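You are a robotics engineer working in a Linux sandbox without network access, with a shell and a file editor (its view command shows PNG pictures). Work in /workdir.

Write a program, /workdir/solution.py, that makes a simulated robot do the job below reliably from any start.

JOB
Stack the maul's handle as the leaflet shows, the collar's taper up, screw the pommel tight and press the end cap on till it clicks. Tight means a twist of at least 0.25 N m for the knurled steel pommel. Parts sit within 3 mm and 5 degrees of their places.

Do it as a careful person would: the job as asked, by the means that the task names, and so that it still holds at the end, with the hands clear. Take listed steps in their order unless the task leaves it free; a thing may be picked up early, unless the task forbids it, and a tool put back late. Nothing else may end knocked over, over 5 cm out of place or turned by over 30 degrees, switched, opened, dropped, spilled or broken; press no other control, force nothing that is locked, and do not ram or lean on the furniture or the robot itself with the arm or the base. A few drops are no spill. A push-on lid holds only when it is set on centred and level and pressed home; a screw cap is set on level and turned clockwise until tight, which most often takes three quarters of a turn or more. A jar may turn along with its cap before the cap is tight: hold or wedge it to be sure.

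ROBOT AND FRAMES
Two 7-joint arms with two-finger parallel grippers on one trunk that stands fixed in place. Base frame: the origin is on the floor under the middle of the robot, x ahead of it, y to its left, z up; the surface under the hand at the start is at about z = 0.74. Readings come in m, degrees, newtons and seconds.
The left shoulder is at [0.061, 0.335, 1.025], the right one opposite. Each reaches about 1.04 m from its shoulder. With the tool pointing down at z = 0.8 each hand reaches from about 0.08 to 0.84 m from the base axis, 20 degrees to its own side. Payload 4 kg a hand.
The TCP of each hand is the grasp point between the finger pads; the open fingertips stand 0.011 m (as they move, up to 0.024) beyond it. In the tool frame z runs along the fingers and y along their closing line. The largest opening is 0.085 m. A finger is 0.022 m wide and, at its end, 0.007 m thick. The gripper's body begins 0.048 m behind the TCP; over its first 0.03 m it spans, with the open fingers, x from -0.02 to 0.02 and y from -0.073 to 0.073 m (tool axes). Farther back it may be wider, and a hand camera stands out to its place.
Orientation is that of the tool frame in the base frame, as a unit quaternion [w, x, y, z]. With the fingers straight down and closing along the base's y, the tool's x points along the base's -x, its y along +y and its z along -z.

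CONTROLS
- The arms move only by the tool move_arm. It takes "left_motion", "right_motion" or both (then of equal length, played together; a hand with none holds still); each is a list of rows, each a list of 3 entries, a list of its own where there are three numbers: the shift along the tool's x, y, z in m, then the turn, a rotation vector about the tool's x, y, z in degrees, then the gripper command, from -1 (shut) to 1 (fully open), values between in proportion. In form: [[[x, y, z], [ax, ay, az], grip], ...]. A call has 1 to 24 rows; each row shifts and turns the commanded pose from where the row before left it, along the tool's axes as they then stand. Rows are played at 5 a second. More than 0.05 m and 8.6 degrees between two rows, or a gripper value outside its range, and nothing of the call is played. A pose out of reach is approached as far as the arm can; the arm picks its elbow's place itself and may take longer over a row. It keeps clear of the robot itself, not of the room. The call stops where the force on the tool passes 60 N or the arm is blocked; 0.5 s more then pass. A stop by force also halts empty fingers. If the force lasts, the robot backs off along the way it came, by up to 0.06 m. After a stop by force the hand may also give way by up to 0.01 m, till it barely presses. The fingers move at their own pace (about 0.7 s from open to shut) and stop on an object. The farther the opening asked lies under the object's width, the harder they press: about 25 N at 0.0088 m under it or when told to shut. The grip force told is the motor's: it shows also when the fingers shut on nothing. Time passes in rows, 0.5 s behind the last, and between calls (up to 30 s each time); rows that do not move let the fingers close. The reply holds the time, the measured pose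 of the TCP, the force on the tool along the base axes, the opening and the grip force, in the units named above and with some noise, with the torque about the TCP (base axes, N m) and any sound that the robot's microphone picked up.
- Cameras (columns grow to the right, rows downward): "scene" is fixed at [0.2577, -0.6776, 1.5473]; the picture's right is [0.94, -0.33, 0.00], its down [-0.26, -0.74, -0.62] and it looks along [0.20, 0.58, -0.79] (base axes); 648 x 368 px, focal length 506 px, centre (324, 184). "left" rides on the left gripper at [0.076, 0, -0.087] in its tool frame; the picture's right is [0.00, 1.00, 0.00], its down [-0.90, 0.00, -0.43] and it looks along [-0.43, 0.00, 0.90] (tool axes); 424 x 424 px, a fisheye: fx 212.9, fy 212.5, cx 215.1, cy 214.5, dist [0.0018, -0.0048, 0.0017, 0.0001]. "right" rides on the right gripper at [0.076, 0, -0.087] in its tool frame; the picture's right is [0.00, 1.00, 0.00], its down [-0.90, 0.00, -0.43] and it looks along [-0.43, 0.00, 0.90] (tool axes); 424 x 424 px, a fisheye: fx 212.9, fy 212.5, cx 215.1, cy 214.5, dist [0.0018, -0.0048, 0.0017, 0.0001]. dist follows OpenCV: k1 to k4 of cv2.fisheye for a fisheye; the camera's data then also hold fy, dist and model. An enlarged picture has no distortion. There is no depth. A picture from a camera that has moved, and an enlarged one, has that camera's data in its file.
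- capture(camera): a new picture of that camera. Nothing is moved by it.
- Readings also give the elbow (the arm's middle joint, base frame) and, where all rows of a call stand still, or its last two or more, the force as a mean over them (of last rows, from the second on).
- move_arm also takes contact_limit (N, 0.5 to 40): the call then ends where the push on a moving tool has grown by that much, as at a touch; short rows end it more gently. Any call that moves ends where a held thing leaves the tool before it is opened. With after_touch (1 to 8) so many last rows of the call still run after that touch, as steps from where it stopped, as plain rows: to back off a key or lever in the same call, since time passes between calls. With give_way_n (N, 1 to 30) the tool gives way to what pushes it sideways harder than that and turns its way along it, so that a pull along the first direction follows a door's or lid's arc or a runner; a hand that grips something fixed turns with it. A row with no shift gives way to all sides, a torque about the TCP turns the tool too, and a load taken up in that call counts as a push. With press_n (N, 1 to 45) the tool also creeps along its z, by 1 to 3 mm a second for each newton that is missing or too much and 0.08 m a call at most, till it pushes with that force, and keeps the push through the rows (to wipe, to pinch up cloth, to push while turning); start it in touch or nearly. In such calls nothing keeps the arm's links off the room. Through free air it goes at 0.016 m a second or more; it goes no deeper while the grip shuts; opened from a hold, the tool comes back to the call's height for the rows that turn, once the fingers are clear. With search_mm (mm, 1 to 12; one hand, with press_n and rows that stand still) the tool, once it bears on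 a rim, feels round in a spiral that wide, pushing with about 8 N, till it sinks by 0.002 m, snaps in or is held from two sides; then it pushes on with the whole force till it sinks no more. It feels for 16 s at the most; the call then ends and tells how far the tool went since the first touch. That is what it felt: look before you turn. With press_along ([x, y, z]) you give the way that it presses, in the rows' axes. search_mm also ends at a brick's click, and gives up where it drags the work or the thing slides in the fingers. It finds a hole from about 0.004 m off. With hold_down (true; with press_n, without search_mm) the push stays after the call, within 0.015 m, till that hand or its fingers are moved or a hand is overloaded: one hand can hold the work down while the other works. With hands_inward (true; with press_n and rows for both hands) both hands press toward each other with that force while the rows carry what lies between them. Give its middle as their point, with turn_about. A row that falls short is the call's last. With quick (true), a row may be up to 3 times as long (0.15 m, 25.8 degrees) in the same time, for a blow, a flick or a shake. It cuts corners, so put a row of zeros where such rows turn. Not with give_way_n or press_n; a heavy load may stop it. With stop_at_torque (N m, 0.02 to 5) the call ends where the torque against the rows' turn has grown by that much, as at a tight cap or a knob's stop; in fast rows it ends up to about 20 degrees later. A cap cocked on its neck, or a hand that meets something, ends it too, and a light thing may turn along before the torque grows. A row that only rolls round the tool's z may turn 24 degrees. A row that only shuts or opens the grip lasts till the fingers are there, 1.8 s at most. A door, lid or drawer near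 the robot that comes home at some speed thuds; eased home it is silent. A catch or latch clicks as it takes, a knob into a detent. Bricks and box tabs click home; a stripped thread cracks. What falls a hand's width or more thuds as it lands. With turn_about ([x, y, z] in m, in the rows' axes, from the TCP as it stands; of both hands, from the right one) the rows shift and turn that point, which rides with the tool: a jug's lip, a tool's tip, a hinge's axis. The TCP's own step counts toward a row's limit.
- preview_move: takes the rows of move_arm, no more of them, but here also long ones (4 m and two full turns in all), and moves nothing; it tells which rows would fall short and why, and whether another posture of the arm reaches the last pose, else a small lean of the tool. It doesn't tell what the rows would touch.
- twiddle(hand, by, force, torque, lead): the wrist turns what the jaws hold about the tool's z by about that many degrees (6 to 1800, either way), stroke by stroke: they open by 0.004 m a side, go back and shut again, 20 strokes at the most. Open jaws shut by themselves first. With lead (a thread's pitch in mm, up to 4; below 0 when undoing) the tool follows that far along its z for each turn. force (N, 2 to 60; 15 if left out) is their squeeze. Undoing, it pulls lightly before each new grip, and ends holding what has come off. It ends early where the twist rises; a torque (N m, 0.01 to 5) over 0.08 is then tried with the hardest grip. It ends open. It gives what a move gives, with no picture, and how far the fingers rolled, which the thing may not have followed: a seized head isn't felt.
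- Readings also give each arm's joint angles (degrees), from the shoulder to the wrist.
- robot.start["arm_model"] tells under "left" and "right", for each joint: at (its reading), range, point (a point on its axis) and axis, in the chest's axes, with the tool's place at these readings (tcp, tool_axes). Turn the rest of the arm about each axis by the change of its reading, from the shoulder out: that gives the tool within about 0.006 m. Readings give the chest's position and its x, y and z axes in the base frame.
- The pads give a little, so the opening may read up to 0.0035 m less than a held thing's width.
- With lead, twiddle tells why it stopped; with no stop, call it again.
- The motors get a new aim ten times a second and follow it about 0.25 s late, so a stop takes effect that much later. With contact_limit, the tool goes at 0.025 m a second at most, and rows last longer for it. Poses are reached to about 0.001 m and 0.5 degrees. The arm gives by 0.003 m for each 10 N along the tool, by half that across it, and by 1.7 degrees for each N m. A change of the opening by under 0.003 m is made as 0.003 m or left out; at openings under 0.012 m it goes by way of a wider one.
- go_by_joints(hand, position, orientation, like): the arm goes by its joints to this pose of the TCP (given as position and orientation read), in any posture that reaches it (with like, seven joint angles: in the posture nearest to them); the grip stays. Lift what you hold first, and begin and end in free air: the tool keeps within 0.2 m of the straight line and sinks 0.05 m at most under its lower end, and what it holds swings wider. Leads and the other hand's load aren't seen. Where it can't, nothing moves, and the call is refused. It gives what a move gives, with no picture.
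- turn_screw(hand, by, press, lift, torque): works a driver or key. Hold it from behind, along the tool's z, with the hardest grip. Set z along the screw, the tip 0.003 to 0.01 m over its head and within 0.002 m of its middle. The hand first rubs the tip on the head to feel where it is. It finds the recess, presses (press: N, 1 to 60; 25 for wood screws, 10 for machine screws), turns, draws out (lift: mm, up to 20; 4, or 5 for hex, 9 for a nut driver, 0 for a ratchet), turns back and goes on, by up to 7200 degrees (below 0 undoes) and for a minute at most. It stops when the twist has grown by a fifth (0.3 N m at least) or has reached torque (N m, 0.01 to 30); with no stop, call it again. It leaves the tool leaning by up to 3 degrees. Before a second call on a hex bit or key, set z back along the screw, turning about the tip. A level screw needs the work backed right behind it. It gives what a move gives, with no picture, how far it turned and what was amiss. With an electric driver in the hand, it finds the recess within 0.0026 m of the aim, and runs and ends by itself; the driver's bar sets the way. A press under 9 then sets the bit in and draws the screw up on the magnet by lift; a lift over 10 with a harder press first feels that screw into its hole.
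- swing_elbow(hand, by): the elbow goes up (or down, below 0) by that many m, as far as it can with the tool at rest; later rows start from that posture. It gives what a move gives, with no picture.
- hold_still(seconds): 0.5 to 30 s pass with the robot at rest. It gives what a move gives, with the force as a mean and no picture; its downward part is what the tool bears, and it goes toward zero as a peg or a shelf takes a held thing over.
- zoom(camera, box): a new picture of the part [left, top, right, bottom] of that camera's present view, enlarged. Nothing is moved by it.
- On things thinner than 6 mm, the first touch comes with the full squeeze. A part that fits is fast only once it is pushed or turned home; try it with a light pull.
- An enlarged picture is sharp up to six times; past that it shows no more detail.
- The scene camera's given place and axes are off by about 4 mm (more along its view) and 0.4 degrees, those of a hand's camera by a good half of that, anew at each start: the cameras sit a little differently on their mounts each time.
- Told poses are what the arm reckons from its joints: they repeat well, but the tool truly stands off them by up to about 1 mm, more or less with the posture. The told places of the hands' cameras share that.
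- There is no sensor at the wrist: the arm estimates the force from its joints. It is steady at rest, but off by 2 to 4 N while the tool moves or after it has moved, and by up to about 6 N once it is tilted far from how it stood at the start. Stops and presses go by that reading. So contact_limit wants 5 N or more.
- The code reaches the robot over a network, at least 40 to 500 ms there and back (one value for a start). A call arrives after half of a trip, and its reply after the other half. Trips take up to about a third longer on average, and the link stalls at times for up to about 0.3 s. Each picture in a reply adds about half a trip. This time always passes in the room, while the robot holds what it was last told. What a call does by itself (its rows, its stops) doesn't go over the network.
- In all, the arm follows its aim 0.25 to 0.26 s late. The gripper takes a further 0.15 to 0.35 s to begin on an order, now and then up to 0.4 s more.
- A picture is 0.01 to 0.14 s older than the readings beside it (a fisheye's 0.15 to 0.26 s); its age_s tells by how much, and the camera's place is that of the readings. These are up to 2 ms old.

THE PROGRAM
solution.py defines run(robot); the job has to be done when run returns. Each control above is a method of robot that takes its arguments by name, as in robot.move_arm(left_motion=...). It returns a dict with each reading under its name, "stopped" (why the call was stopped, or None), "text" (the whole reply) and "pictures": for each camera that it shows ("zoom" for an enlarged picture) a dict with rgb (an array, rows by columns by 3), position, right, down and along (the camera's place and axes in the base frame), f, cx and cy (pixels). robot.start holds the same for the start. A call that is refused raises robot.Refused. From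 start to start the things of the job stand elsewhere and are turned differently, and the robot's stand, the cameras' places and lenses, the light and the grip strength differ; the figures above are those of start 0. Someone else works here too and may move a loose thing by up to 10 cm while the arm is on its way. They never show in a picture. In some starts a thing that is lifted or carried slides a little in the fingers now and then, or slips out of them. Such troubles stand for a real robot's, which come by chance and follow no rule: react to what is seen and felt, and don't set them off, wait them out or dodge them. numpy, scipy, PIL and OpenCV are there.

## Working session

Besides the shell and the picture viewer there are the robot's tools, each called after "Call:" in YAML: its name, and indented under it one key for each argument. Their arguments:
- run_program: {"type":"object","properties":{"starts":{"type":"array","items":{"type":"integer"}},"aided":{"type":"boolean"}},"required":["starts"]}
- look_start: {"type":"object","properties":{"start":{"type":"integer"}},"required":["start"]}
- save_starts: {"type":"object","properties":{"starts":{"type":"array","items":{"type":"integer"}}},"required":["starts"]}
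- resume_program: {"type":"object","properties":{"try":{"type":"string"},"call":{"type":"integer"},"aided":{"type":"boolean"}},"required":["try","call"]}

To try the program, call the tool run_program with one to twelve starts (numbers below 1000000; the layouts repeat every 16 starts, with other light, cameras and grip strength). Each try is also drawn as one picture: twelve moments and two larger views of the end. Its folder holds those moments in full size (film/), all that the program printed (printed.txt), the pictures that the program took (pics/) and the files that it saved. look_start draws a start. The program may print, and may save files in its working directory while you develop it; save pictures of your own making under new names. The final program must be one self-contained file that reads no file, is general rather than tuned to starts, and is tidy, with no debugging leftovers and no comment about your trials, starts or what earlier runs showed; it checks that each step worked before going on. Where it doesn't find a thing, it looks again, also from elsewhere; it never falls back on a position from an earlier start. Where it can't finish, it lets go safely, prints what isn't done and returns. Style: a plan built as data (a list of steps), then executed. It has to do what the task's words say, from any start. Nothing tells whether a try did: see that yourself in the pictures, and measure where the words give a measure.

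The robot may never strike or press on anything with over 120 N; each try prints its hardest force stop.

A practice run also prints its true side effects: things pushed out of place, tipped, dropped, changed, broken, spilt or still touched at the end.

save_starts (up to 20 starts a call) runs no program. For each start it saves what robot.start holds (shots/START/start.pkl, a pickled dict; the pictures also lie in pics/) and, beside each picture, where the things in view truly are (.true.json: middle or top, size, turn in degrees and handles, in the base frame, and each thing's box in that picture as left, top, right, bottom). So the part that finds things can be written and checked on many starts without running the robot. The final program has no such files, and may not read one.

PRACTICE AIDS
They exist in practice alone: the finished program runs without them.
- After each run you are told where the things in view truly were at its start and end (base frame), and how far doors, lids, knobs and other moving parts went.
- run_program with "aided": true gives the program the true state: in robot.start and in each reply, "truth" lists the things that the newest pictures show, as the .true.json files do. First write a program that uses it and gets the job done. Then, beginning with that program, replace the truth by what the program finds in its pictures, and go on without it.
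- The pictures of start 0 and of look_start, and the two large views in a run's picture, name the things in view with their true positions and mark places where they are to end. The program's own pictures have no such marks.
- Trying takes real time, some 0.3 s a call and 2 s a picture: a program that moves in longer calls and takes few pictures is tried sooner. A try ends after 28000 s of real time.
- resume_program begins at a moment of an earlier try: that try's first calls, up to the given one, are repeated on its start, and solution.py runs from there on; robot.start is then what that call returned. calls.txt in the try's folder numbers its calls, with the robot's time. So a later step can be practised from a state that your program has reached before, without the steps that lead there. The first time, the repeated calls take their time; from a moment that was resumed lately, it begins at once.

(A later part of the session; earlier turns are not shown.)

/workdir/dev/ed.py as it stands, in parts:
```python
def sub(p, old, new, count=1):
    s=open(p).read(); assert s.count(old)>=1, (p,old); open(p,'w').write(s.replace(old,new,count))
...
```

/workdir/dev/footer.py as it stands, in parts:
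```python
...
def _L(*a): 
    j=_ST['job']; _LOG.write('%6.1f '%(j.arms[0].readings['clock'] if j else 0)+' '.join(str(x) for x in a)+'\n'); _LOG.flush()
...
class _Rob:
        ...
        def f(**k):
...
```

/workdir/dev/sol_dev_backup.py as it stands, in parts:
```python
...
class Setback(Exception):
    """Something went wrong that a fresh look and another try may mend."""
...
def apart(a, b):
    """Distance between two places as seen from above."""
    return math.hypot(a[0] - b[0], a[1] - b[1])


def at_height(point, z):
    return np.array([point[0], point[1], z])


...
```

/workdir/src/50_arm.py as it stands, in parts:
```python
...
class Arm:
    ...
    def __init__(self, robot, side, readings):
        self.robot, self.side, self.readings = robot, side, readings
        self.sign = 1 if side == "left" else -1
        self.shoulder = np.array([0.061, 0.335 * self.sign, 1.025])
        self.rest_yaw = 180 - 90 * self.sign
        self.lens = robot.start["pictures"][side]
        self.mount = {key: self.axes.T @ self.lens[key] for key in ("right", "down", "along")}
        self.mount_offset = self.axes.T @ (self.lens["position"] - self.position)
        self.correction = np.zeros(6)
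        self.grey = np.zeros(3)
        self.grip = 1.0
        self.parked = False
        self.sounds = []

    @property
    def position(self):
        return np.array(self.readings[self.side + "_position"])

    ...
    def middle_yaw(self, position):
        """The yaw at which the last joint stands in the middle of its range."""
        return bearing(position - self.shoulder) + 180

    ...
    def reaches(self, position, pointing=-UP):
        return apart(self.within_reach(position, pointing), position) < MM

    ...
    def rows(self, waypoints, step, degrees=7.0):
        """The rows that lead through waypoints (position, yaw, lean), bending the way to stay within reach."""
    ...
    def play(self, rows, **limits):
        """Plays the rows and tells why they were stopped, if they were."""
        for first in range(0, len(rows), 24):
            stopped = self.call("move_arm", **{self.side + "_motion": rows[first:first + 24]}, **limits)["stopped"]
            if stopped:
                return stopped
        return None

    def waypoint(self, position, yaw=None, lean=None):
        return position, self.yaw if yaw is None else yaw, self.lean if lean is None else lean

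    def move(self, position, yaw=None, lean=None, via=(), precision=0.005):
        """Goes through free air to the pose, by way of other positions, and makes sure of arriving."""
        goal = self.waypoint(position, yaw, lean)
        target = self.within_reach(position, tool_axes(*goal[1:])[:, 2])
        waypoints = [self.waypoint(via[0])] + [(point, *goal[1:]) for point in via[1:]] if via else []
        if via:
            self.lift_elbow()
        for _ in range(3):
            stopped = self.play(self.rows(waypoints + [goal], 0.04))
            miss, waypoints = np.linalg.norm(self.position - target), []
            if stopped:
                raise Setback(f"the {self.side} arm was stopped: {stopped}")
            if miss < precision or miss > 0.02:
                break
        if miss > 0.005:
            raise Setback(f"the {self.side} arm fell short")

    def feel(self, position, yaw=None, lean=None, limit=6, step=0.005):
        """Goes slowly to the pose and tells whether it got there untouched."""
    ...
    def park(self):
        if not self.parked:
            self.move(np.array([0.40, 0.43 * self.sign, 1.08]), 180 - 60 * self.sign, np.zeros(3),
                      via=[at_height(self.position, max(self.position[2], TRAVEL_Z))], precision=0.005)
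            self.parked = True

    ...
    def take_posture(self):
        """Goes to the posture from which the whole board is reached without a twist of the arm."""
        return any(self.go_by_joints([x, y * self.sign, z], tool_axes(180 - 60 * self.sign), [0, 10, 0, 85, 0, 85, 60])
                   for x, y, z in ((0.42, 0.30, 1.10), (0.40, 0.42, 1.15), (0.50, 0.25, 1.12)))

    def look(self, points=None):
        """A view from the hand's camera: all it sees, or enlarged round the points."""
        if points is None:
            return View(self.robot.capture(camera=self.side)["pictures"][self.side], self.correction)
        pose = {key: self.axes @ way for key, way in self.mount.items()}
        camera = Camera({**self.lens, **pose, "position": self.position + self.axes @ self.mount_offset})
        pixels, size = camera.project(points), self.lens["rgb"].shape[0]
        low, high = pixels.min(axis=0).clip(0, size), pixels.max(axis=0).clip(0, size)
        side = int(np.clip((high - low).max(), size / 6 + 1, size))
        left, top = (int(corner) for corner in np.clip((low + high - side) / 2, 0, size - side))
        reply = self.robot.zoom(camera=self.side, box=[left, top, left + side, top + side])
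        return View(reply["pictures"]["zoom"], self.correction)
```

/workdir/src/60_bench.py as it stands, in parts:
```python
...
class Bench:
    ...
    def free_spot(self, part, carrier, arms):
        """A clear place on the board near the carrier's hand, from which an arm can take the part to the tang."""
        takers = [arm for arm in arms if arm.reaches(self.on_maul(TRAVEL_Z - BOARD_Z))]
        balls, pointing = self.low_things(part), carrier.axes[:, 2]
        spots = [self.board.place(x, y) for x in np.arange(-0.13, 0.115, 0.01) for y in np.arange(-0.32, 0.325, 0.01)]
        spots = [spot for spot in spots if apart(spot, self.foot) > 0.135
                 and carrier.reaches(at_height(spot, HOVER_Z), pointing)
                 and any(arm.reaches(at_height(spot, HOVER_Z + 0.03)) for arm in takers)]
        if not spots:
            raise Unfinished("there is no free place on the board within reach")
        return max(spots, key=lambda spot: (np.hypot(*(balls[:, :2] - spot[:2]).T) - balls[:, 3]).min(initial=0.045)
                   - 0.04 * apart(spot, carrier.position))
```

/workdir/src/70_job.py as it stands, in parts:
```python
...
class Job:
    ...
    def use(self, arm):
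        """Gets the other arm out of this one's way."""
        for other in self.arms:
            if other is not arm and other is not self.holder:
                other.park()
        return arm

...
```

```bash
cd /workdir && cat src/70_job.py
```

```text
# ---------------------------------------------------------------- the job

@dataclass
class Held:
    """A part in a hand, with its centre and axis in the tool's axes; opening and direct are its grasp's."""
    arm: Arm
    part: Part
    offset: np.ndarray
    axis: np.ndarray
    opening: float
    direct: bool

    @property
    def centre(self):
        return self.arm.position + self.arm.axes @ self.offset

    @property
    def present(self):
        return abs(self.arm.opening - 2 * self.part.shape.radius) < 0.0035


class Job:
    """The steps of the assembly. Each checks its outcome and raises Setback if it has to be tried again."""

    def __init__(self, robot):
        readings = dict(robot.start)
        self.arms = [Arm(robot, side, readings) for side in ("left", "right")]
        self.bench = Bench()
        self.held = None
        self.holder = None
        self.released = None
        self.maul_lost = False
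        self.clicked = False

    # ------------------------------------------------------------ getting about

    def use(self, arm):
        """Gets the other arm out of this one's way."""
        for other in self.arms:
            if other is not arm and other is not self.holder:
                other.park()
        return arm

    def nearest_arm(self, point):
        """The arm that is best placed to work above the point; one that holds a part stays out."""
        if self.held:
            return self.held.arm
        return min(self.arms, key=lambda arm: abs(apart(point, arm.shoulder) - 0.4) + 0.08 * arm.parked)

    def fly(self, arm, position, yaw, lean=np.zeros(3), precision=0.005):
        """Takes the hand to a pose by way of a height that clears the tang."""
        top = max(TRAVEL_Z, position[2])
        via = [at_height(arm.position, max(TRAVEL_Z, min(top, arm.position[2]))), at_height(position, top)]
        self.use(arm).move(position, yaw, lean, via, precision)

    def carry_low(self, goal):
        """Moves the held part level toward the goal, as far as the way is clear, so that it can't fall far."""
        arm, balls = self.held.arm, self.bench.tall_things()
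        start = end = arm.position
        for point in np.linspace(start, at_height(goal, start[2]), 30):
            if hand_clearance(point, arm.axes, 0.0, self.held.opening, balls) < 0.03 or not arm.reaches(point):
                break
            end = point
        if apart(start, end) > 0.02:
            arm.move(end)

    # ------------------------------------------------------------ looking

    def overlook(self, spot, swing=0.0):
        """Puts a hand's camera high above the spot."""
        arm = self.nearest_arm(spot)
        yaw = arm.rest_yaw + swing * arm.sign
        self.fly(arm, at_height(spot + 0.04 * heading(yaw), SURVEY_Z), yaw)
        return arm

    def tiles(self, offsets):
        """Places along the board, beginning on the side of the arm that is out."""
        side = next((arm.sign for arm in self.arms if not arm.parked), 1)
        return [self.bench.board.place(0.0, side * offset) for offset in offsets]

    def scan(self, spot, margin=0.1, swing=0.0):
        """Renews what is known of the parts and pegs round the spot, up to the margin beside the board."""
        bench, half = self.bench, np.array([0.17 + min(margin, 0.1), 0.15])
        arm = self.overlook(spot, swing)
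        wide = arm.look(spot + circle(0 * UP, 1.0) * [0.22, 0.18, 0.0])

        def on_bench(point):
            depth = bench.board.edge(point)[0]
            return depth > -0.025 or depth > -margin and greenness_of(wide.colour(circle(point, 0.026)) - arm.grey) > 0.12

        def found(radii, least):
            return [point for point in round_things(wide, spot, half + 0.02, BOARD_Z + 0.009, radii, least)
                    if on_bench(point) and not bench.behind_maul(point, wide.eye)]

        def elsewhere(point):
            return (np.abs(point - spot)[:2] > half).any() or not wide.shows(wide.project(point), 15)

        rings = found((13, 20), 0.55)
        spots = [(point, True) for point in found((7, 11), 0.72)] + [(point, False) for point in rings]
        bench.pegs = [peg for peg in bench.pegs if elsewhere(peg)]
        bench.pegs += [peg for peg in found((3, 5), 0.5) if bench.board.edge(peg)[0] > 0.01
                       and warmth_of(wide.colour(circle(peg, 0.002)) - arm.grey) > 0.15]
        bench.parts = [part for part in bench.parts
                       if elsewhere(part.centre) or any(apart(part.centre, point) < 0.01 for point, _ in spots)]
        view = None
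        for point, small in sorted(spots, key=lambda entry: entry[1]):
            known = next((part for part in bench.parts if apart(part.centre, point) < part.shape.radius + 0.006), None)
            if elsewhere(point) or known and (known.sure or small):
                continue
            if not (view and view.shows(view.project(circle(point, 0.034))).all()):
                view = arm.look(circle(point, 0.04))
            self.note(identify(view, point, small, bench.board, arm.grey, known), known)

    def note(self, part, instead_of):
        if part:
            self.bench.parts = [other for other in self.bench.parts if other is not instead_of] + [part]

    def survey(self, enough):
        """Looks over the bench, from ever other places and ever wider, until enough() says so, which it tells."""
        bench = self.bench
        for margin, swing, offsets in ((0.04, 0, (0.29, 0.09, -0.09, -0.29)),
                                       (0.12, 70, (0.42, 0.2, 0.0, -0.2, -0.42)),
                                       (0.25, 140, (0.5, 0.3, 0.1, -0.1, -0.3, -0.5))):
            for part in bench.parts:
                if bench.lacking(part.kind) < 0:
                    part.votes.clear()
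            for spot in self.tiles(offsets):
                if enough():
                    return True
                self.scan(spot, margin, swing)
        return enough()

    def fit_maul(self, view, reach=0.006, height_slack=0.001):
        """The maul's centre, axis and agreement in the view, near where it was last seen."""
        shape = maul_shape(self.bench.round_tang)
        return view.fit(shape, self.bench.on_maul(shape.height / 2), UP, reach, height_slack, 0.4)

    def tang_tip(self, view, least):
        """Where the view shows the tang's tip; least is the agreement asked for."""
        centre, axis, agreement = self.fit_maul(view)
        if agreement < least or tilt_of(axis) > 2:
            self.maul_lost = True
            raise Setback("the maul is not where it was")
        return at_height(centre + axis * TANG_HEIGHT / 2, self.bench.foot[2] + TANG_HEIGHT)

    def sight_maul(self, view):
        """Renews the maul's place from a clear view and gives the tang's tip."""
        tip = self.tang_tip(view, CLEARLY)
        self.bench.foot = tip - TANG_HEIGHT * UP
        return tip

    def above_maul(self, arm, swing=0.0):
        """A view of the whole maul from above it, with the wrist as it is or else swung from its middle."""
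        position = at_height(self.bench.foot, TRAVEL_Z)
        self.fly(arm, position, arm.middle_yaw(position) + swing if swing else arm.easy_yaw(position, arm.yaw))
        return arm.look(self.bench.maul_frame())

    def seated_in(self, view, grey, kind, seat, tolerance):
        """Whether the view shows that kind of part level on the tang, its underside at the seat's height."""
        self.sight_maul(view)
        shape = SHAPES[kind]
        expected = self.bench.on_maul(seat + shape.height / 2)
        centre, axis, agreement = view.fit(shape, expected, UP, 0.002, 0.0005, 0.2)
        kinds = kinds_by_colour(view, centre + axis * shape.height / 2, shape.radius, circle(self.bench.foot, 0.045), grey)
        return kind in kinds and agreement > 0.35 and apart(view.on_level(centre, expected[2]), expected) < tolerance

    def seated(self, arm, kind, seat, tolerance=0.0016):
        return any(self.seated_in(self.above_maul(arm, swing), arm.grey, kind, seat, tolerance) for swing in (0, 70, -70))

    # ------------------------------------------------------------ setting out

    def take_postures(self):
        waiting = [arm for arm in self.arms if not arm.take_posture()]
        for arm in waiting:
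            if not arm.take_posture():
                arm.park()

    def find_the_board(self):
        for x, y in ((0.45, 0.28), (0.40, 0.22), (0.52, 0.36)):
            for arm in self.arms:
                arm.move(np.array([x, y * arm.sign, 1.10]), arm.rest_yaw, np.zeros(3))
            views = [arm.look() for arm in self.arms]
            board = find_board(views)
            if board:
                self.bench.board = board
                for arm, view in zip(self.arms, views):
                    points = [board.place(across, along * arm.sign) for across, along
                              in product(np.linspace(-0.15, 0.15, 9), np.linspace(0.1, 0.34, 9))]
                    arm.grey = view.colour(np.array(points))
                return
        raise Unfinished("the board is nowhere to be seen")

    def find_the_maul(self):
        bench = self.bench
        near = [] if bench.foot is None else [bench.foot]
        for swing, offsets in ((0, (0.1, -0.1, -0.3, 0.3)), (70, (0.0, 0.2, 0.42, -0.2, -0.42))):
            for spot in near + self.tiles(offsets):
                arm = self.overlook(spot, swing)
                wide = arm.look(spot + circle(0 * UP, 1.0) * [0.22, 0.18, 0.0])
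                tops = round_things(wide, spot, (0.26, 0.2), BOARD_Z + HEAD_HEIGHT - 0.003, (25, 32), 0.5)
                for top in [top for top in tops if bench.board.edge(top)[0] > -0.1][:3]:
                    bench.foot = at_height(top, bench.board.level(top))
                    if bench.board.edge(top)[0] > -0.015:
                        bench.foot[2] = BOARD_Z
                    centre, _, agreement = self.fit_maul(arm.look(bench.maul_frame()), 0.016, 0.004)
                    if agreement > CLEARLY + 0.04:
                        bench.foot, self.maul_lost = at_height(centre, bench.foot[2]), False
                        return
        raise Unfinished("the maul is nowhere to be seen standing")

    def calibrate(self, side):
        """Finds how a hand's camera sits on its mount, by looking at the maul with the wrist turned three ways."""
        arm = next(arm for arm in self.arms if arm.side == side)
        arm.correction, sightings = np.zeros(6), []
        for swing in (-90, 1, 90):
            view = self.above_maul(arm, swing * arm.sign)
            centre, axis, agreement = self.fit_maul(view, 0.012, 0.004)
            if agreement > CLEARLY:
                sightings.append((view, centre, axis))
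        if len(sightings) < 2:
            self.maul_lost = True
            raise Setback("the maul is not where it was")
        correction, misfit = camera_correction(sightings, self.bench.foot[2] + TANG_HEIGHT / 2)
        if misfit > 0.002:
            raise Setback("the looks at the maul disagree")
        arm.correction = correction
        self.sight_maul(arm.look(self.bench.maul_frame()))

    def find_the_parts(self):
        if not self.survey(lambda: all(self.bench.lacking(kind) <= 0 for kind in SHAPES)):
            print("Not seen yet:", ", ".join(kind for kind in SHAPES if self.bench.lacking(kind) > 0))

    def steady_the_maul(self):
        """Sets the maul a little farther onto the board if it stands so near the edge that it could topple."""
        bench = self.bench
        depth, out = bench.board.edge(bench.foot)
        if not -0.04 < depth < 0.022:
            return
        balls = np.array([[*part.centre, part.shape.radius] for part in bench.parts]
                         + [[*peg, -0.025] for peg in bench.pegs]).reshape(-1, 4)
        spots = [bench.foot + (depth - inward) * out + aside * np.cross(UP, out)
                 for inward, aside in product((0.026, 0.032), np.linspace(-0.03, 0.03, 7))]
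        spot = max(spots, key=lambda spot: (np.hypot(*(balls[:, :2] - spot[:2]).T) - balls[:, 3]).min(initial=0.06)
                   - 0.1 * apart(spot, bench.foot))
        arm = self.nearest_arm(bench.foot)
        arm.set_opening(0.03)
        swing = (bearing(out) - arm.middle_yaw(bench.foot) + 90) % 180 - 90
        tip = self.sight_maul(self.above_maul(arm, swing or 1))
        grip, lift = tip - 0.012 * UP, BOARD_Z - bench.foot[2] + 0.005
        arm.move(tip + 0.03 * UP, precision=0.0004)
        if not arm.feel(grip):
            raise Setback("the fingers met the tang")
        arm.work_fingers(0.0)
        try:
            arm.move(at_height(spot, grip[2] + lift), via=[grip + lift * UP])
        finally:
            arm.feel(at_height(arm.position, grip[2] + lift - 0.0055), limit=12, step=0.002)
            arm.work_fingers(0.03)
            bench.foot = at_height(arm.position, BOARD_Z)
        self.sight_maul(self.above_maul(arm))
        if bench.board.edge(bench.foot)[0] < 0.015:
            raise Setback("the maul still stands at the edge")

    # ------------------------------------------------------------ taking parts

    def choose(self, kind):
        """A loose part of that kind and the way to grasp it."""
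        bench = self.bench
        if not self.survey(lambda: bool(bench.loose(kind))):
            raise Unfinished(f"no {kind} can be found")
        parts = sorted(bench.loose(kind), key=lambda part: (not part.sure, apart(part.centre, bench.foot)))
        for part in parts:
            grasp = bench.best_grasp(part, self.arms)
            if grasp:
                bench.tried.append((part.centre, grasp.yaw))
                return part, grasp
        self.lose(parts[0])
        raise Setback(f"the fingers can't get at the {kind}")

    def inspect(self, arm, part):
        """The part as it shows close up, or None if it is gone."""
        view, small = arm.look(circle(part.centre, 0.048)), part.kind == "cap"
        spots = round_things(view, part.centre, (0.02, 0.02), part.centre[2] + 0.003, (7, 11) if small else (12, 20), 0.4)
        for spot in spots[:1] + [part.centre + part.axis * part.shape.height / 3]:
            seen = identify(view, spot, small, self.bench.board, arm.grey, part)
            if seen:
                return seen
        return None

    def lose(self, part):
        """Forgets where the part was and looks for it round there."""
        self.bench.parts = [other for other in self.bench.parts if other is not part]
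        self.scan(at_height(part.centre, BOARD_Z), margin=0.1)

    def pick(self, kind):
        """Lifts a part of that kind off the bench."""
        part, grasp = self.choose(kind)
        arm = grasp.arm
        arm.set_opening(grasp.opening)
        self.fly(arm, at_height(grasp.position, grasp.position[2] + HOVER_Z - 0.778), grasp.yaw, grasp.lean)
        seen = self.inspect(arm, part)
        if not seen:
            self.lose(part)
            raise Setback(f"the {kind} is not where it was")
        self.note(seen, part)
        better = self.bench.best_grasp(seen, [arm], like=grasp)
        if seen.kind != kind or not better or apart(seen.centre, part.centre) > 0.012:
            raise Setback(f"the {kind} lies otherwise than it seemed")
        grasp, part = better, seen
        arm.move(grasp.position + 0.018 * UP, grasp.yaw, grasp.lean, precision=0.0004)
        if not arm.feel(grasp.position) and arm.position[2] > grasp.position[2] + part.shape.height / 2 + MM:
            self.lose(part)
            raise Setback(f"the fingers met something over the {kind}")
        arm.work_fingers(0.0)
        offset = arm.axes.T @ (part.centre - arm.position) * [1, 0, 1]
        held = Held(arm, part, offset, arm.axes.T @ part.axis, grasp.opening, grasp.direct)
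        if not held.present:
            arm.work_fingers(grasp.opening)
            self.lose(part)
            raise Setback(f"the fingers missed the {kind}")
        self.held = held
        self.bench.parts.remove(part)
        arm.move(at_height(arm.position, arm.position[2] + BOARD_Z + 0.04 - part.centre[2]))

    def set_down(self):
        """Lays the held part on a free place of the board."""
        held, bench = self.held, self.bench
        arm, shape = held.arm, held.part.shape
        spot = bench.free_spot(held.part, arm, self.arms)
        axis = arm.axes @ held.axis
        underside = held.centre[2] - shape.height / 2 * axis[2] - shape.radius * np.hypot(*axis[:2])
        fingertip = (arm.position + tip_length(arm.opening) * arm.axes[:, 2])[2] - 0.011 * abs(arm.axes[2, 0])
        goal = at_height(spot - arm.axes @ held.offset, arm.position[2] + BOARD_Z + MM - min(underside, fingertip))
        if arm.position[2] < HOVER_Z:
            self.carry_low(goal)
        if apart(arm.position, goal) > 0.02 or arm.position[2] > HOVER_Z:
            self.fly(arm, goal + 0.02 * UP, arm.yaw, arm.lean)
        else:
            arm.move(goal + 0.02 * UP, via=[at_height(goal, arm.position[2])])
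        arm.feel(goal)
        arm.work_fingers(held.opening)
        self.held = None
        held.part.centre, held.part.axis = spot + shape.height / 2 * UP, UP
        arm.rise(HOVER_Z)
        seen = self.inspect(arm, held.part)
        self.note(seen, None)
        if not seen:
            self.lose(held.part)

    def fetch(self, kind):
        """Gets a part of that kind level into a hand that reaches the tang, by way of the board if need be."""
        for _ in range(3):
            if not self.held:
                self.pick(kind)
            if self.held.direct:
                return
            self.set_down()
        raise Setback(f"the {kind} doesn't come to lie level")

    # ------------------------------------------------------------ assembling

    def line_up(self):
        """Brings the held part level and centred just above the tang's tip, which it gives."""
        held, bench = self.held, self.bench
        arm, shape = held.arm, held.part.shape
        if arm.position[2] < HOVER_Z:
            self.carry_low(bench.foot)
        position = bench.on_maul(TANG_HEIGHT + 0.073)
        self.fly(arm, position, arm.easy_yaw(position, arm.yaw))
        for swing in (50, -50, None):
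            if not held.present:
                raise Setback(f"the {held.part.kind} has left the fingers")
            view = arm.look(np.vstack([bench.maul_frame(), circle(held.centre, shape.radius + 0.009)]))
            centre, axis, agreement = view.fit(shape, held.centre, arm.axes @ held.axis, 0.005, 0.0015, 4)
            if agreement > 0.35 and self.fit_maul(view)[2] > CLEARLY or swing is None:
                break
            arm.move(position, arm.middle_yaw(position) + swing)
        tip = self.sight_maul(view)
        if agreement > 0.35:
            held.offset, held.axis = arm.axes.T @ (centre - arm.position) * [1, 0, 1], arm.axes.T @ axis
        if agreement <= 0.35 or tilt_of(axis) > 12 or abs(held.offset[0]) > 0.008:
            self.set_down()
            raise Setback(f"the {held.part.kind} has shifted in the fingers")
        pitch = math.degrees(math.atan2(-held.axis[0], -held.axis[2]))
        lean = np.array([0.0, -pitch if abs(pitch) > 1.5 else 0.0, 0.0])
        goal = tip + (shape.height / 2 + 0.005) * UP - tool_axes(arm.yaw, lean) @ held.offset
        arm.move(goal, lean=lean, precision=0.0003)
        return tip

    def lower_to(self, z, **manner):
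        """Lowers the held part until its underside is at that height or it is stopped; gives the height reached."""
        held = self.held
        half = held.part.shape.height / 2
        held.arm.feel(held.arm.position + (z + half - held.centre[2]) * UP, **manner)
        if not held.present:
            raise Setback(f"the {held.part.kind} has left the fingers")
        return held.centre[2] - half

    def let_go(self):
        """Opens the fingers on the tang, having made sure that the maul is still under them."""
        held = self.held
        self.tang_tip(held.arm.look(self.bench.maul_frame()), FAINTLY)
        held.arm.work_fingers(held.opening)
        self.held, self.released = None, held.arm

    def put_on(self, kind, seat, thread_on):
        """Fetches a part, has thread_on lower it from above the tang's tip, and makes sure that it sits at its seat."""
        if not self.released:
            self.fetch(kind)
            thread_on(self.line_up())
            self.let_go()
        seated = self.seated(self.released, kind, seat)
        self.released = None
        if seated:
            self.bench.stacked.append(kind)
        elif self.survey(lambda: self.bench.lacking(kind) <= 0):
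            raise Setback(f"the {kind} has not stayed on the tang")
        else:
            raise Unfinished(f"the {kind} doesn't sit in its place")

    def stack(self, kind):
        bench = self.bench

        def thread_on(tip):
            if self.lower_to(tip[2] - 0.016, step=0.004) > tip[2] - 0.012:
                raise Setback(f"the {kind} doesn't go onto the tang")
            palm_limit = tip[2] - 0.044 + self.held.centre[2] - self.held.arm.position[2] - SHAPES[kind].height / 2
            self.lower_to(max(palm_limit, bench.foot[2] + bench.stack_height + 0.0025), step=0.01)

        self.put_on(kind, bench.stack_height, thread_on)

    def set_pommel_on(self):
        seat = self.bench.stack_height + THREAD_START

        def thread_on(tip):
            z = tip[2] - TANG_HEIGHT + seat
            if self.lower_to(z - 0.001, step=0.003) > z + 0.003:
                raise Setback("the pommel doesn't go onto the tang")

        self.put_on("pommel", seat, thread_on)

    def side_way(self, yaw):
        """The places, from high up to the grip, through which a hand comes to the head's side."""
        grip, back = self.bench.on_maul(0.053), heading(yaw)
        return at_height(grip + 0.09 * back, 1.06), grip + 0.09 * back, grip + 0.008 * back

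    def side_grips(self):
        """The arms and yaws that can hold the head for the other arm, those with most room in the joints first."""
        grips, balls = [], self.bench.tall_things()
        for (arm, other), swing in product((self.arms, self.arms[::-1]), range(-40, 41, 10)):
            yaw = arm.rest_yaw + swing * arm.sign
            axes, way = tool_axes(yaw, SIDEWAYS), self.side_way(yaw)
            postures = np.array([arm.reaching_up_posture(point, axes) for point in way])
            room = min((145 - postures[:, 3]).min(), (postures[:, 3] - 25).min(), (117 + postures[:, 5]).min())
            if (room > 5 and other.reaches(at_height(self.bench.foot, TRAVEL_Z))
                    and hand_clearance(way[1], axes, 0.085, 0.085, balls) > 0.015):
                grips.append((room, arm, yaw))
        return [(arm, yaw) for _, arm, yaw in sorted(grips, key=lambda grip: -grip[0])]

    def hold_head(self):
        """Grips the head from the side, so that it can't turn along with the pommel."""
        for arm, yaw in self.side_grips():
            axes, (high, beside, grip) = tool_axes(yaw, SIDEWAYS), self.side_way(yaw)
            self.use(arm).rise()
            arm.work_fingers(0.085)
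            if arm.go_by_joints(high, axes, arm.reaching_up_posture(high, axes)):
                break
        else:
            raise Setback("neither hand can get beside the head")
        self.holder = arm
        arm.move(beside)
        self.tang_tip(arm.look(self.bench.maul_frame()), FAINTLY)
        if not arm.feel(grip, limit=8, step=0.01):
            raise Setback("the hand met something beside the head")
        arm.work_fingers(0.0)
        if abs(arm.opening - 2 * HEAD_RADIUS) > 0.004:
            raise Setback("the fingers missed the head")

    def release_head(self):
        arm = self.holder
        high, beside, _ = self.side_way(arm.yaw)
        arm.work_fingers(0.085)
        arm.move(at_height(beside, arm.position[2]))
        arm.move(high)
        if not arm.take_posture():
            raise Setback(f"the {arm.side} arm finds no way back from the head")
        self.holder = None

    def screw_pommel(self):
        bench, shape = self.bench, SHAPES["pommel"]
        self.hold_head()
        arm = next(arm for arm in self.arms if arm is not self.holder)
        arm.set_opening(0.05)
        tip = self.tang_tip(self.above_maul(arm, 1), FAINTLY)
        seat = bench.stack_height - shape.height
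        grip = at_height(tip, bench.foot[2] + seat + 0.007 + tip_length(2 * shape.radius))
        arm.move(grip + 0.025 * UP, precision=0.0003)
        if not arm.feel(grip):
            raise Setback("the fingers met the pommel's top")
        for _ in range(5):
            reply = arm.call("twiddle", hand=arm.side, by=720, force=15, lead=THREAD_PITCH_MM, torque=0.35)
            if reply["stopped"]:
                break
        if "twist" not in str(reply["stopped"]):
            raise Setback("the pommel doesn't come tight")
        arm.call("twiddle", hand=arm.side, by=120, force=15, lead=THREAD_PITCH_MM, torque=0.45)
        arm.set_opening(arm.opening)
        arm.rise()
        arm.park()
        self.release_head()
        if not self.seated(arm, "pommel", seat, tolerance=0.0012):
            raise Setback("the pommel is not down on the stack")

    def push_cap(self, push):
        """Makes the push and listens for the cap's click."""
        for arm in self.arms:
            arm.sounds.clear()
        try:
            push()
        finally:
            self.clicked |= any("snap" in sound or "click" in sound for arm in self.arms for sound in arm.sounds)

    def set_cap_on(self):
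        def thread_on(tip):
            z = tip[2] - TANG_HEIGHT + CAP_SEAT
            if self.lower_to(z + 0.001, step=0.002) > z + 0.004:
                raise Setback("the cap doesn't go onto the tang")
            self.lower_to(z - 0.009, limit=20, step=0.001)

        self.put_on("cap", CAP_SEAT, lambda tip: self.push_cap(lambda: thread_on(tip)))

    def press_cap(self):
        """Presses the cap home with the shut fingertips, unless it has clicked already as it was set on."""
        if self.clicked:
            return
        arm = self.nearest_arm(self.bench.foot)
        tip = self.sight_maul(self.above_maul(arm))
        top = tip + (CAP_SEAT - TANG_HEIGHT + SHAPES["cap"].height + tip_length(0.0)) * UP
        arm.work_fingers(0.0)
        arm.move(top + 0.012 * UP, precision=0.0004)
        self.push_cap(lambda: arm.feel(top - 0.01 * UP, limit=30, step=0.001))
        arm.rise()
        arm.work_fingers(0.04)
        if not (self.seated(arm, "cap", CAP_SEAT) and self.clicked):
            raise Setback("the cap doesn't click")

    def clear_hands(self):
        for arm in self.arms:
            arm.park()

    # ------------------------------------------------------------ mending and giving up

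    def recover(self):
        """After a setback: frees the hands of what they can't go on with and looks for what has got lost."""
        held = self.held
        if held and not held.present:
            self.held = None
            held.arm.work_fingers(held.opening)
            held.part.centre = held.centre
            self.lose(held.part)
            if apart(held.part.centre, self.bench.foot) < 0.006 and self.bench.lacking(held.part.kind) > 0:
                self.released = held.arm
        if self.holder:
            for arm in self.arms:
                if arm is not self.holder:
                    arm.park()
            self.release_head()
        if self.maul_lost:
            self.find_the_maul()

    def give_up(self):
        """Leaves whatever is held on the bench and takes the hands away."""
        for action in (self.recover, lambda: self.held and self.set_down(), self.clear_hands):
            try:
                action()
            except (Setback, Unfinished, self.arms[0].robot.Refused) as trouble:
                print("While letting go:", trouble)
```

Call:
resume_program:
  try: "023_start38"
  call: 310

```text
start 38: the program ran to its end; ended at 433 s after 0 calls; force stops 0; side effects: maul pommel is still touched; picture: runs/024_start38/film.png
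truly, at the start (base frame, m): maul head middle [0.284, -0.054, 0.851], turned -101.0 degrees; brass collar middle [0.544, -0.182, 0.76], turned 174.0 degrees; black leather washer middle [0.62, 0.398, 0.758], turned 33.0 degrees; red leather washer middle [0.37, -0.026, 0.758], turned 8.0 degrees; brass shim middle [0.421, -0.138, 0.763], turned -91.0 degrees; orange leather washer middle [0.509, 0.029, 0.759], turned -10.0 degrees; cream leather washer middle [0.502, 0.087, 0.759], turned 147.0 degrees; orange leather washer middle [0.467, -0.235, 0.759], turned 2.0 degrees; cream leather washer middle [0.408, 0.344, 0.759], turned 88.0 degrees; brass shim middle [0.429, 0.232, 0.763], turned -91.0 degrees; red leather washer middle [0.466, 0.178, 0.758], turned 35.0 degrees; black leather washer middle [0.611, -0.163, 0.758], turned -97.0 degrees; knurled steel pommel middle [0.337, 0.355, 0.76], turned -115.0 degrees; brass end cap middle [0.407, 0.094, 0.76], turned 180.0 degrees; maul board middle [0.456, 0.091, 0.753], turned -91.0 degrees
truly, at the end (base frame, m): maul head middle [0.308, -0.044, 0.851], turned -102.0 degrees; brass collar middle [0.308, -0.044, 0.832], turned 174.0 degrees; black leather washer middle [0.308, -0.044, 0.92], turned 32.0 degrees; red leather washer middle [0.308, -0.044, 0.852], turned 14.0 degrees; brass shim middle [0.308, -0.044, 0.858], turned -91.0 degrees; orange leather washer middle [0.309, -0.044, 0.865], turned -12.0 degrees; cream leather washer middle [0.308, -0.044, 0.876], turned 148.0 degrees; orange leather washer middle [0.308, -0.044, 0.887], turned -1.0 degrees; cream leather washer middle [0.308, -0.044, 0.898], turned 76.0 degrees; brass shim middle [0.308, -0.044, 0.905], turned -92.0 degrees;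 red leather washer middle [0.308, -0.044, 0.911], turned 34.0 degrees; black leather washer middle [0.308, -0.044, 0.843], turned -96.0 degrees; knurled steel pommel middle [0.313, 0.026, 0.991], turned -115.0 degrees; brass end cap middle [0.407, 0.094, 0.76], turned 180.0 degrees; maul board middle [0.456, 0.091, 0.753], turned -91.0 degrees
clock: 432.7
left_position: [0.3143, 0.0263, 1.0097]
left_orientation: [0.002, 0.999, 0.038, 0.002]
left_ft_force: [0.4, -0.4, -1.6]
left_moment: [0.16, 0.08, -0.12]
left_opening: 0.0368
left_finger_force: 21.0
left_joint angles: [175.3, -36.8, 93.5, 98.9, 37.5, 80.7, -92.4]
left_elbow: [0.3069, 0.3382, 1.365]
left hand out of reach, approached as far as the arm can: row 7 (row 7: joint 1 at its end (1 is at the shoulder); short by 0.008 m and 0.0 degrees)
right_position: [0.4001, -0.4298, 1.0815]
right_orientation: [0.003, 0.866, 0.5, -0.002]
right_ft_force: [-1.9, 0.7, 0.0]
right_moment: [0.03, -0.28, -0.06]
right_opening: 0.0463
right_finger_force: 0.1
right_joint angles: [25.3, 6.6, 47.4, 94.8, -4.6, 80.5, 82.7]
right_elbow: [0.1109, -0.3142, 1.442]
left joints allow a turn about the tool's z of: [270.0, -80.0]
chest position: [0.0002, -0.0, 1.025]
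chest axes: [[1.0, -0.0001, 0.0], [0.0001, 1.0, -0.0001], [0.0, 0.0001, 1.0]]
```

```bash
cd /workdir && cat dev/footer.py; cat dev/sum.sh; ls runs | tail -20; sed -n 295,325p runs/023_start38/calls.txt | cut -c1-250
```

```text
# ---- dev only
import pickle as _pk, time as _tm, traceback as _tb
_LOG=open('log.txt','w'); _DATA=[]; _ST={'truth':[], 'job':None,'ey':(0,0)}
def _L(*a): 
    j=_ST['job']; _LOG.write('%6.1f '%(j.arms[0].readings['clock'] if j else 0)+' '.join(str(x) for x in a)+'\n'); _LOG.flush()
def _r(v,k=1000,n=1): return np.round(np.asarray(v,float)*k,n).tolist()
def _near(p,name=''):
    u=[t for t in _ST['truth'] if 'centre' in t and name in t['name'] and 'board' not in t['name']]
    return min(u,key=lambda t:np.linalg.norm(t['centre']-p)) if u else None
def _vs(p,name=''):
    t=_near(p,name); return '' if t is None else 'true %s err %s tilt %s'%(t['name'].replace(' leather washer',''),_r(p-t['centre']),t['tilt'])
class _Rob:
    def __init__(s,r): s._r=r; s.start=r.start; s.Refused=r.Refused
    def __getattr__(s,n):
        def f(**k):
            try: r=getattr(s._r,n)(**k)
            except s._r.Refused as e: _L('REFUSED',n,e); raise
            if 'right_elbow' in r: _ST['ey']=(min(_ST['ey'][0],r['right_elbow'][1]),max(_ST['ey'][1],r['left_elbow'][1]))
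            if n in('zoom','capture'):
                _ST['truth']=r.get('truth',[]); pic=dict(list(r['pictures'].values())[0]); pic['rgb']=cv2.imencode('.png',pic['rgb'])[1]
                j=_ST['job']; a=[a for a in j.arms if a.side==k['camera']][0]
                tag='/'.join(f.name for f in _tb.extract_stack()[-5:-2])
                _DATA.append(dict(tag=tag,arm=a.side,pic=pic,pose=(a.position,a.axes),opening=a.opening,truth=_ST['truth'],clock=a.readings['clock'],corr=a.correction.copy(),grey=a.grey.copy(),stacked=list(j.bench.stacked),foot=j.bench.foot,board=j.bench.board and (j.bench.board.centre,j.bench.board.yaw),held=j.held and (j.held.part.kind,j.held.offset,j.held.axis)))
            elif n=='preview_move': _L('  preview',r['text'][:200])
            elif r.get('stopped') or r.get('heard') or n!='move_arm':
                h=k.get('hand') or ('left' if 'left_motion' in k else 'right')
                _L('  ',n,h,str(r.get('stopped'))[:70],r.get('heard',''),'z',r[h+'_position'][2],'F',r[h+'_ft_force'],'o',r[h+'_opening'],*([r[h+'_joint angles'],r.get('fingers rolled','')] if n!='move_arm' else []))
            return r
        return f
def _wrap(o,n,after):
    g=o if isinstance(o,dict) else None; f=g[n] if g is not None else getattr(o,n)
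    def w(*a,**k):
        r=f(*a,**k); after(r,*a,**k); return r
    if g is not None: g[n]=w
    else: setattr(o,n,w)
_wrap(globals(),'identify',lambda r,v,spot,small,*a:_L('  #%d id'%(len(_DATA)-1),r and (r.kind,round(tilt_of(r.axis)),{k:round(float(x),2) for k,x in r.votes.items()}),'small'*small,_r(spot[:2],n=0),_vs(r.centre if r else spot)))
_wrap(globals(),'camera_correction',lambda r,*a:_L('  calib',_r(r[0][:3]),_r(r[0][3:],1,2),_r(r[1])))
_wrap(globals(),'find_board',lambda r,*a:_L('  board',r and (_r(r.centre),r.yaw)))
_wrap(Job,'fit_maul',lambda r,*a,**k:_L('  #%d maul'%(len(_DATA)-1),round(r[2],2),'tilt',round(tilt_of(r[1]),1),_r(r[0]),_vs(r[0],'head')))
_wrap(Job,'choose',lambda r,*a:_L('  choose',r[0].kind,_r(r[0].centre),r[1].arm.side,round(r[1].yaw),r[1].lean[1],r[1].direct))
_wrap(Job,'pick',lambda r,j,k:_L('  picked',k,j.held.arm.opening,_r(j.held.offset)))
_wrap(Job,'line_up',lambda r,j:_L('  lined',_r(j.held.offset),round(tilt_of(-j.held.axis),1),'miss',_r((j.held.centre-r)[:2])))
_wrap(Job,'lower_to',lambda r,j,z,**k:_L('  lowered',_r(z),_r(r),j.held.arm.readings[j.held.arm.side+'_ft_force']))
def _seated(r,j,v,g,k,seat,t):
    e=j.bench.on_maul(seat+SHAPES[k].height/2); f=v.fit(SHAPES[k],e,UP,0.002,0.0005,0.2)
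    _L('  #%d shown'%(len(_DATA)-1),k,r,round(f[2],2),round(tilt_of(f[1]),1),_r((v.on_level(f[0],e[2])-e)[:2]),_vs(e,k))
_wrap(Job,'seated_in',_seated)
_carry=carry_out
def carry_out(job,step):
    _ST['job']=job; _L('STEP',step.name); return _carry(job,step)
_print=print
def print(*a): _L('PRINT',*a); _print(*[str(x)[:110] for x in a])
_run=run
def run(robot):
    try: _run(_Rob(robot))
    finally:
        _L('elbows',_ST['ey'],'board',_r(_ST['job'].bench.board.centre[:2]),'cpu',_tm.process_time(),'pics',len(_DATA)); _pk.dump(_DATA,open('data.pkl','wb'))
#!/bin/bash
# summary of dev logs: dev/sum.sh 023
for r in /workdir/runs/$1_*; do echo "== $(basename $r) $(tail -1 $r/log.txt)"; grep -E "PRINT|REFUSED|swing_elbow|shown .* False" $r/log.txt | grep -v "is assembled" | cut -c1-150; done
020_start23
020_start25
020_start26
020_start27
020_start28
020_start29
020_start30
020_start31
021_start26
022_start1
022_start4
023_start33
023_start34
023_start36
023_start37
023_start38
023_start42
023_start43
023_start44
024_start38
295 412.4 s move_arm
296 413.6 s move_arm
297 413.7 s zoom
298 415.1 s move_arm
299 416.6 s move_arm
300 416.7 s zoom
301 421.2 s move_arm
302 421.3 s zoom
303 422.5 s move_arm
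304 423.4 s move_arm
305 424.2 s move_arm
306 425.7 s move_arm
307 427.1 s move_arm
308 428.0 s move_arm
309 430.6 s move_arm
310 432.7 s move_arm
311 433.8 s move_arm
312 434.9 s move_arm
313 436.0 s move_arm
314 437.0 s move_arm
315 438.1 s move_arm
316 439.1 s move_arm
317 440.1 s move_arm
318 442.6 s move_arm
319 444.0 s move_arm
320 445.1 s move_arm
321 446.1 s move_arm
322 446.3 s zoom
323 450.5 s move_arm
```

```bash
cd /workdir && cat dev/ed.py && cat > /tmp/e1.py <<'EOF'
exec(open('dev/ed.py').read())
A='src/50_arm.py'; B='src/60_bench.py'
sub(A,'''    @property
    def yaw(self):
        rough = self.middle_yaw(self.position) - self.sign * self.readings[self.side + "_joint angles"][6]
''','''    @property
    def joints(self):
        return self.readings[self.side + "_joint angles"]

    @property
    def yaw(self):
        rough = self.middle_yaw(self.position) - self.sign * self.joints[6]
''')
sub(A,'''        self.parked = False
        self.sounds = []
''','''        self.parked = False
        self.stalled = False
        self.sounds = []
''')
sub(A,'''        if miss > 0.005:
            raise Setback(f"the {self.side} arm fell short")
''','''        if miss > 0.005:
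            self.stalled = True
            raise Setback(f"the {self.side} arm fell short")
''')
sub(A,'''    def look(self, points=None):
''','''    def unwind(self):
        """Takes the posture anew if the arm has stalled or its shoulder has wound itself toward its stop."""
        if self.stalled or self.joints[1] < 0 and abs(self.joints[0]) > 90:
            self.play(self.rows([self.waypoint(at_height(self.position, max(self.position[2], 1.07)))], 0.04))
            self.stalled = False
            if self.position[2] > 1.03:
                self.take_posture()

    def look(self, points=None):
''')
sub(A,'''        if not self.parked:
            self.move(''','''        if not self.parked:
            self.unwind()
            self.move(''')
sub(J,'''        top = max(TRAVEL_Z, position[2])
        via = [at_height(arm.position, max(TRAVEL_Z, min(top, arm.position[2]))), at_height(position, top)]
        self.use(arm).move(position, yaw, lean, via, precision)
''','''        self.use(arm).unwind()
        top = max(TRAVEL_Z, position[2])
        via = [at_height(arm.position, max(TRAVEL_Z, min(top, arm.position[2]))), at_height(position, top)]
        arm.move(position, yaw, lean, via, precision)
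''')
sub(J,'''        if apart(start, end) > 0.02:
            arm.move(end)
''','''        if apart(start, end) > 0.02 and not arm.stalled:
            arm.move(end)
''')
sub(B,'''                 and any(arm.reaches(at_height(spot, HOVER_Z + 0.03)) for arm in takers)]''',
'''                 and any(apart(spot, arm.shoulder) > 0.35 and arm.reaches(at_height(spot, HOVER_Z + 0.03))
                         for arm in takers)]''')
F='dev/footer.py'
sub(F,'''            if n in('zoom','capture'):''','''            if n=='move_arm':
                h='left' if 'left_motion' in k else 'right'; q=r[h+'_joint angles']
                if abs(r[h+'_elbow'][1])>0.47 or abs(q[0])>90 or 'out of reach' in r['text']: _L('  posture',h,q,'elbow',r[h+'_elbow'],'at',r[h+'_position'],'/'.join(f.name for f in _tb.extract_stack()[-7:-3]),'SHORT'*('out of reach' in r['text']))
            if n in('zoom','capture'):''')
EOF
python /tmp/e1.py && ./build.sh dev
```

```text
def sub(p, old, new, count=1):
    s=open(p).read(); assert s.count(old)>=1, (p,old); open(p,'w').write(s.replace(old,new,count))
def between(p, a, b, new):
    s=open(p).read(); i=s.index(a); j=s.index(b,i); open(p,'w').write(s[:i]+new+s[j:])
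J='src/70_job.py'
1547 solution.py
```

Call:
run_program:
  starts: [38,36,33]
  aided: true

```text
start 38: the program ran to its end; ended at 674 s after 370 calls; force stops 0; side effects: none; picture: runs/025_start38/film.png
truly, at the start (base frame, m): maul head middle [0.284, -0.054, 0.851], turned -101.0 degrees; brass collar middle [0.544, -0.182, 0.76], turned 174.0 degrees; black leather washer middle [0.62, 0.398, 0.758], turned 33.0 degrees; red leather washer middle [0.37, -0.026, 0.758], turned 8.0 degrees; brass shim middle [0.421, -0.138, 0.763], turned -91.0 degrees; orange leather washer middle [0.509, 0.029, 0.759], turned -10.0 degrees; cream leather washer middle [0.502, 0.087, 0.759], turned 147.0 degrees; orange leather washer middle [0.467, -0.235, 0.759], turned 2.0 degrees; cream leather washer middle [0.408, 0.344, 0.759], turned 88.0 degrees; brass shim middle [0.429, 0.232, 0.763], turned -91.0 degrees; red leather washer middle [0.466, 0.178, 0.758], turned 35.0 degrees; black leather washer middle [0.611, -0.163, 0.758], turned -97.0 degrees; knurled steel pommel middle [0.337, 0.355, 0.76], turned -115.0 degrees; brass end cap middle [0.407, 0.094, 0.76], turned 180.0 degrees; maul board middle [0.456, 0.091, 0.753], turned -91.0 degrees
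truly, at the end (base frame, m): maul head middle [0.312, -0.076, 0.851], turned -104.0 degrees; brass collar middle [0.312, -0.076, 0.832], turned 178.0 degrees; black leather washer middle [0.312, -0.076, 0.92], turned 31.0 degrees; red leather washer middle [0.312, -0.076, 0.852], turned 6.0 degrees; brass shim middle [0.312, -0.076, 0.858], turned -92.0 degrees; orange leather washer middle [0.312, -0.076, 0.887], turned -16.0 degrees; cream leather washer middle [0.312, -0.076, 0.876], turned 153.0 degrees; orange leather washer middle [0.312, -0.076, 0.865], turned 3.0 degrees; cream leather washer middle [0.312, -0.076, 0.898], turned 76.0 degrees; brass shim middle [0.312, -0.076, 0.905], turned -97.0 degrees; red leather washer middle [0.312, -0.076, 0.911], turned 28.0 degrees; black leather washer middle [0.312, -0.076, 0.843], turned -95.0 degrees; knurled steel pommel middle [0.312, -0.076, 0.931], turned -151.0 degrees; brass end cap middle [0.312, -0.076, 0.946], turned 162.0 degrees; yellow duster middle [0.612, 0.609, 0.763], its own corners [[0.721, 0.635, 0.742], [0.627, 0.618, 0.74], [0.535, 0.518, 0.741], [0.633, 0.638, 0.802]], 20% lying open
stack part 1 (collar): the right arm was stopped: stopped in row 1 (right hand): the held thing left the tool;
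set the cap on: the right arm was stopped: stopped in row 3 (right hand): the held thing left the tool; the co
The maul is assembled.

start 36: the program ran to its end; ended at 666 s after 361 calls; force stops 0; side effects: none; picture: runs/025_start36/film.png
truly, at the start (base frame, m): maul head middle [0.257, 0.223, 0.851], turned 45.0 degrees; brass collar middle [0.492, -0.213, 0.76], turned 56.0 degrees; black leather washer middle [0.544, 0.249, 0.758], turned 143.0 degrees; red leather washer middle [0.227, -0.005, 0.758], turned 163.0 degrees; brass shim middle [0.362, -0.167, 0.763], turned -90.0 degrees; orange leather washer middle [0.504, 0.046, 0.759], turned -128.0 degrees; cream leather washer middle [0.288, -0.024, 0.759], turned 1.0 degrees; orange leather washer middle [0.519, -0.132, 0.759], turned 16.0 degrees; cream leather washer middle [0.361, 0.376, 0.759], turned -166.0 degrees; brass shim middle [0.365, 0.203, 0.763], turned -90.0 degrees; red leather washer middle [0.439, 0.063, 0.758], turned 54.0 degrees; black leather washer middle [0.571, 0.077, 0.753], turned -92.0 degrees; knurled steel pommel middle [0.33, 0.152, 0.76], turned 178.0 degrees; brass end cap middle [0.303, 0.07, 0.76], turned -179.0 degrees; maul board middle [0.394, 0.063, 0.753], turned -90.0 degrees; yellow duster middle [0.562, 0.609, 0.763], its own corners [[0.671, 0.635, 0.742], [0.577, 0.618, 0.74], [0.485, 0.518, 0.741], [0.583, 0.638, 0.802]], 20% lying open
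truly, at the end (base frame, m): maul head middle [0.256, 0.223, 0.851], turned 45.0 degrees; brass collar middle [0.256, 0.223, 0.832], turned 55.0 degrees; black leather washer middle [0.256, 0.223, 0.843], turned 145.0 degrees; red leather washer middle [0.257, 0.222, 0.852], turned 166.0 degrees; brass shim middle [0.256, 0.223, 0.905], turned -90.0 degrees; orange leather washer middle [0.256, 0.222, 0.865], turned -132.0 degrees; cream leather washer middle [0.256, 0.223, 0.898], turned 4.0 degrees; orange leather washer middle [0.256, 0.223, 0.887], turned 18.0 degrees; cream leather washer middle [0.256, 0.223, 0.876], turned -162.0 degrees; brass shim middle [0.257, 0.222, 0.858], turned -104.0 degrees; red leather washer middle [0.256, 0.223, 0.911], turned 60.0 degrees; black leather washer middle [0.257, 0.222, 0.92], turned -106.0 degrees; knurled steel pommel middle [0.256, 0.223, 0.931], turned 125.0 degrees; brass end cap middle [0.256, 0.223, 0.946], turned -178.0 degrees; yellow duster middle [0.562, 0.609, 0.763], its own corners [[0.671, 0.635, 0.742], [0.577, 0.618, 0.74], [0.485, 0.518, 0.741], [0.583, 0.638, 0.802]], 20% lying open
stack part 5 (orange): the fingers missed the orange
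The maul is assembled.

start 33: the program ran to its end; ended at 709 s after 348 calls; force stops 0; side effects: none; picture: runs/025_start33/film.png
truly, at the start (base frame, m): maul head middle [0.399, -0.207, 0.851], turned -13.0 degrees; brass collar middle [0.61, -0.376, 0.76], turned -70.0 degrees; black leather washer middle [0.689, 0.187, 0.744], turned 97.0 degrees; red leather washer middle [0.44, -0.065, 0.758], turned 170.0 degrees; brass shim middle [0.485, -0.322, 0.763], turned -88.0 degrees; orange leather washer middle [0.675, -0.125, 0.759], turned -110.0 degrees; cream leather washer middle [0.508, -0.185, 0.759], turned 90.0 degrees; orange leather washer middle [0.407, -0.33, 0.759], turned -76.0 degrees; cream leather washer middle [0.441, 0.136, 0.759], turned 17.0 degrees; brass shim middle [0.475, 0.047, 0.763], turned -88.0 degrees; red leather washer middle [0.379, 0.121, 0.758], turned -29.0 degrees; black leather washer middle [0.611, -0.267, 0.758], turned -151.0 degrees; knurled steel pommel middle [0.366, 0.036, 0.76], turned 94.0 degrees; brass end cap middle [0.37, -0.09, 0.76], turned -28.0 degrees; maul board middle [0.509, -0.092, 0.753], turned -88.0 degrees
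truly, at the end (base frame, m): maul head middle [0.4, -0.207, 0.851], turned -13.0 degrees; brass collar middle [0.4, -0.207, 0.832], turned -70.0 degrees; black leather washer middle [0.4, -0.207, 0.92], turned 99.0 degrees; red leather washer middle [0.4, -0.207, 0.852], turned 159.0 degrees; brass shim middle [0.4, -0.207, 0.858], turned -93.0 degrees; orange leather washer middle [0.4, -0.206, 0.887], turned -113.0 degrees; cream leather washer middle [0.4, -0.207, 0.876], turned 86.0 degrees; orange leather washer middle [0.4, -0.207, 0.865], turned -72.0 degrees; cream leather washer middle [0.4, -0.206, 0.898], turned 15.0 degrees; brass shim middle [0.4, -0.207, 0.905], turned -85.0 degrees; red leather washer middle [0.4, -0.206, 0.911], turned -29.0 degrees; black leather washer middle [0.4, -0.207, 0.843], turned -171.0 degrees; knurled steel pommel middle [0.4, -0.207, 0.931], turned 57.0 degrees; brass end cap middle [0.4, -0.207, 0.946], turned -29.0 degrees; yellow duster middle [0.662, 0.459, 0.763], its own corners [[0.771, 0.485, 0.742], [0.677, 0.469, 0.74], [0.585, 0.368, 0.741], [0.682, 0.488, 0.802]], 20% lying open
The maul is assembled.
```

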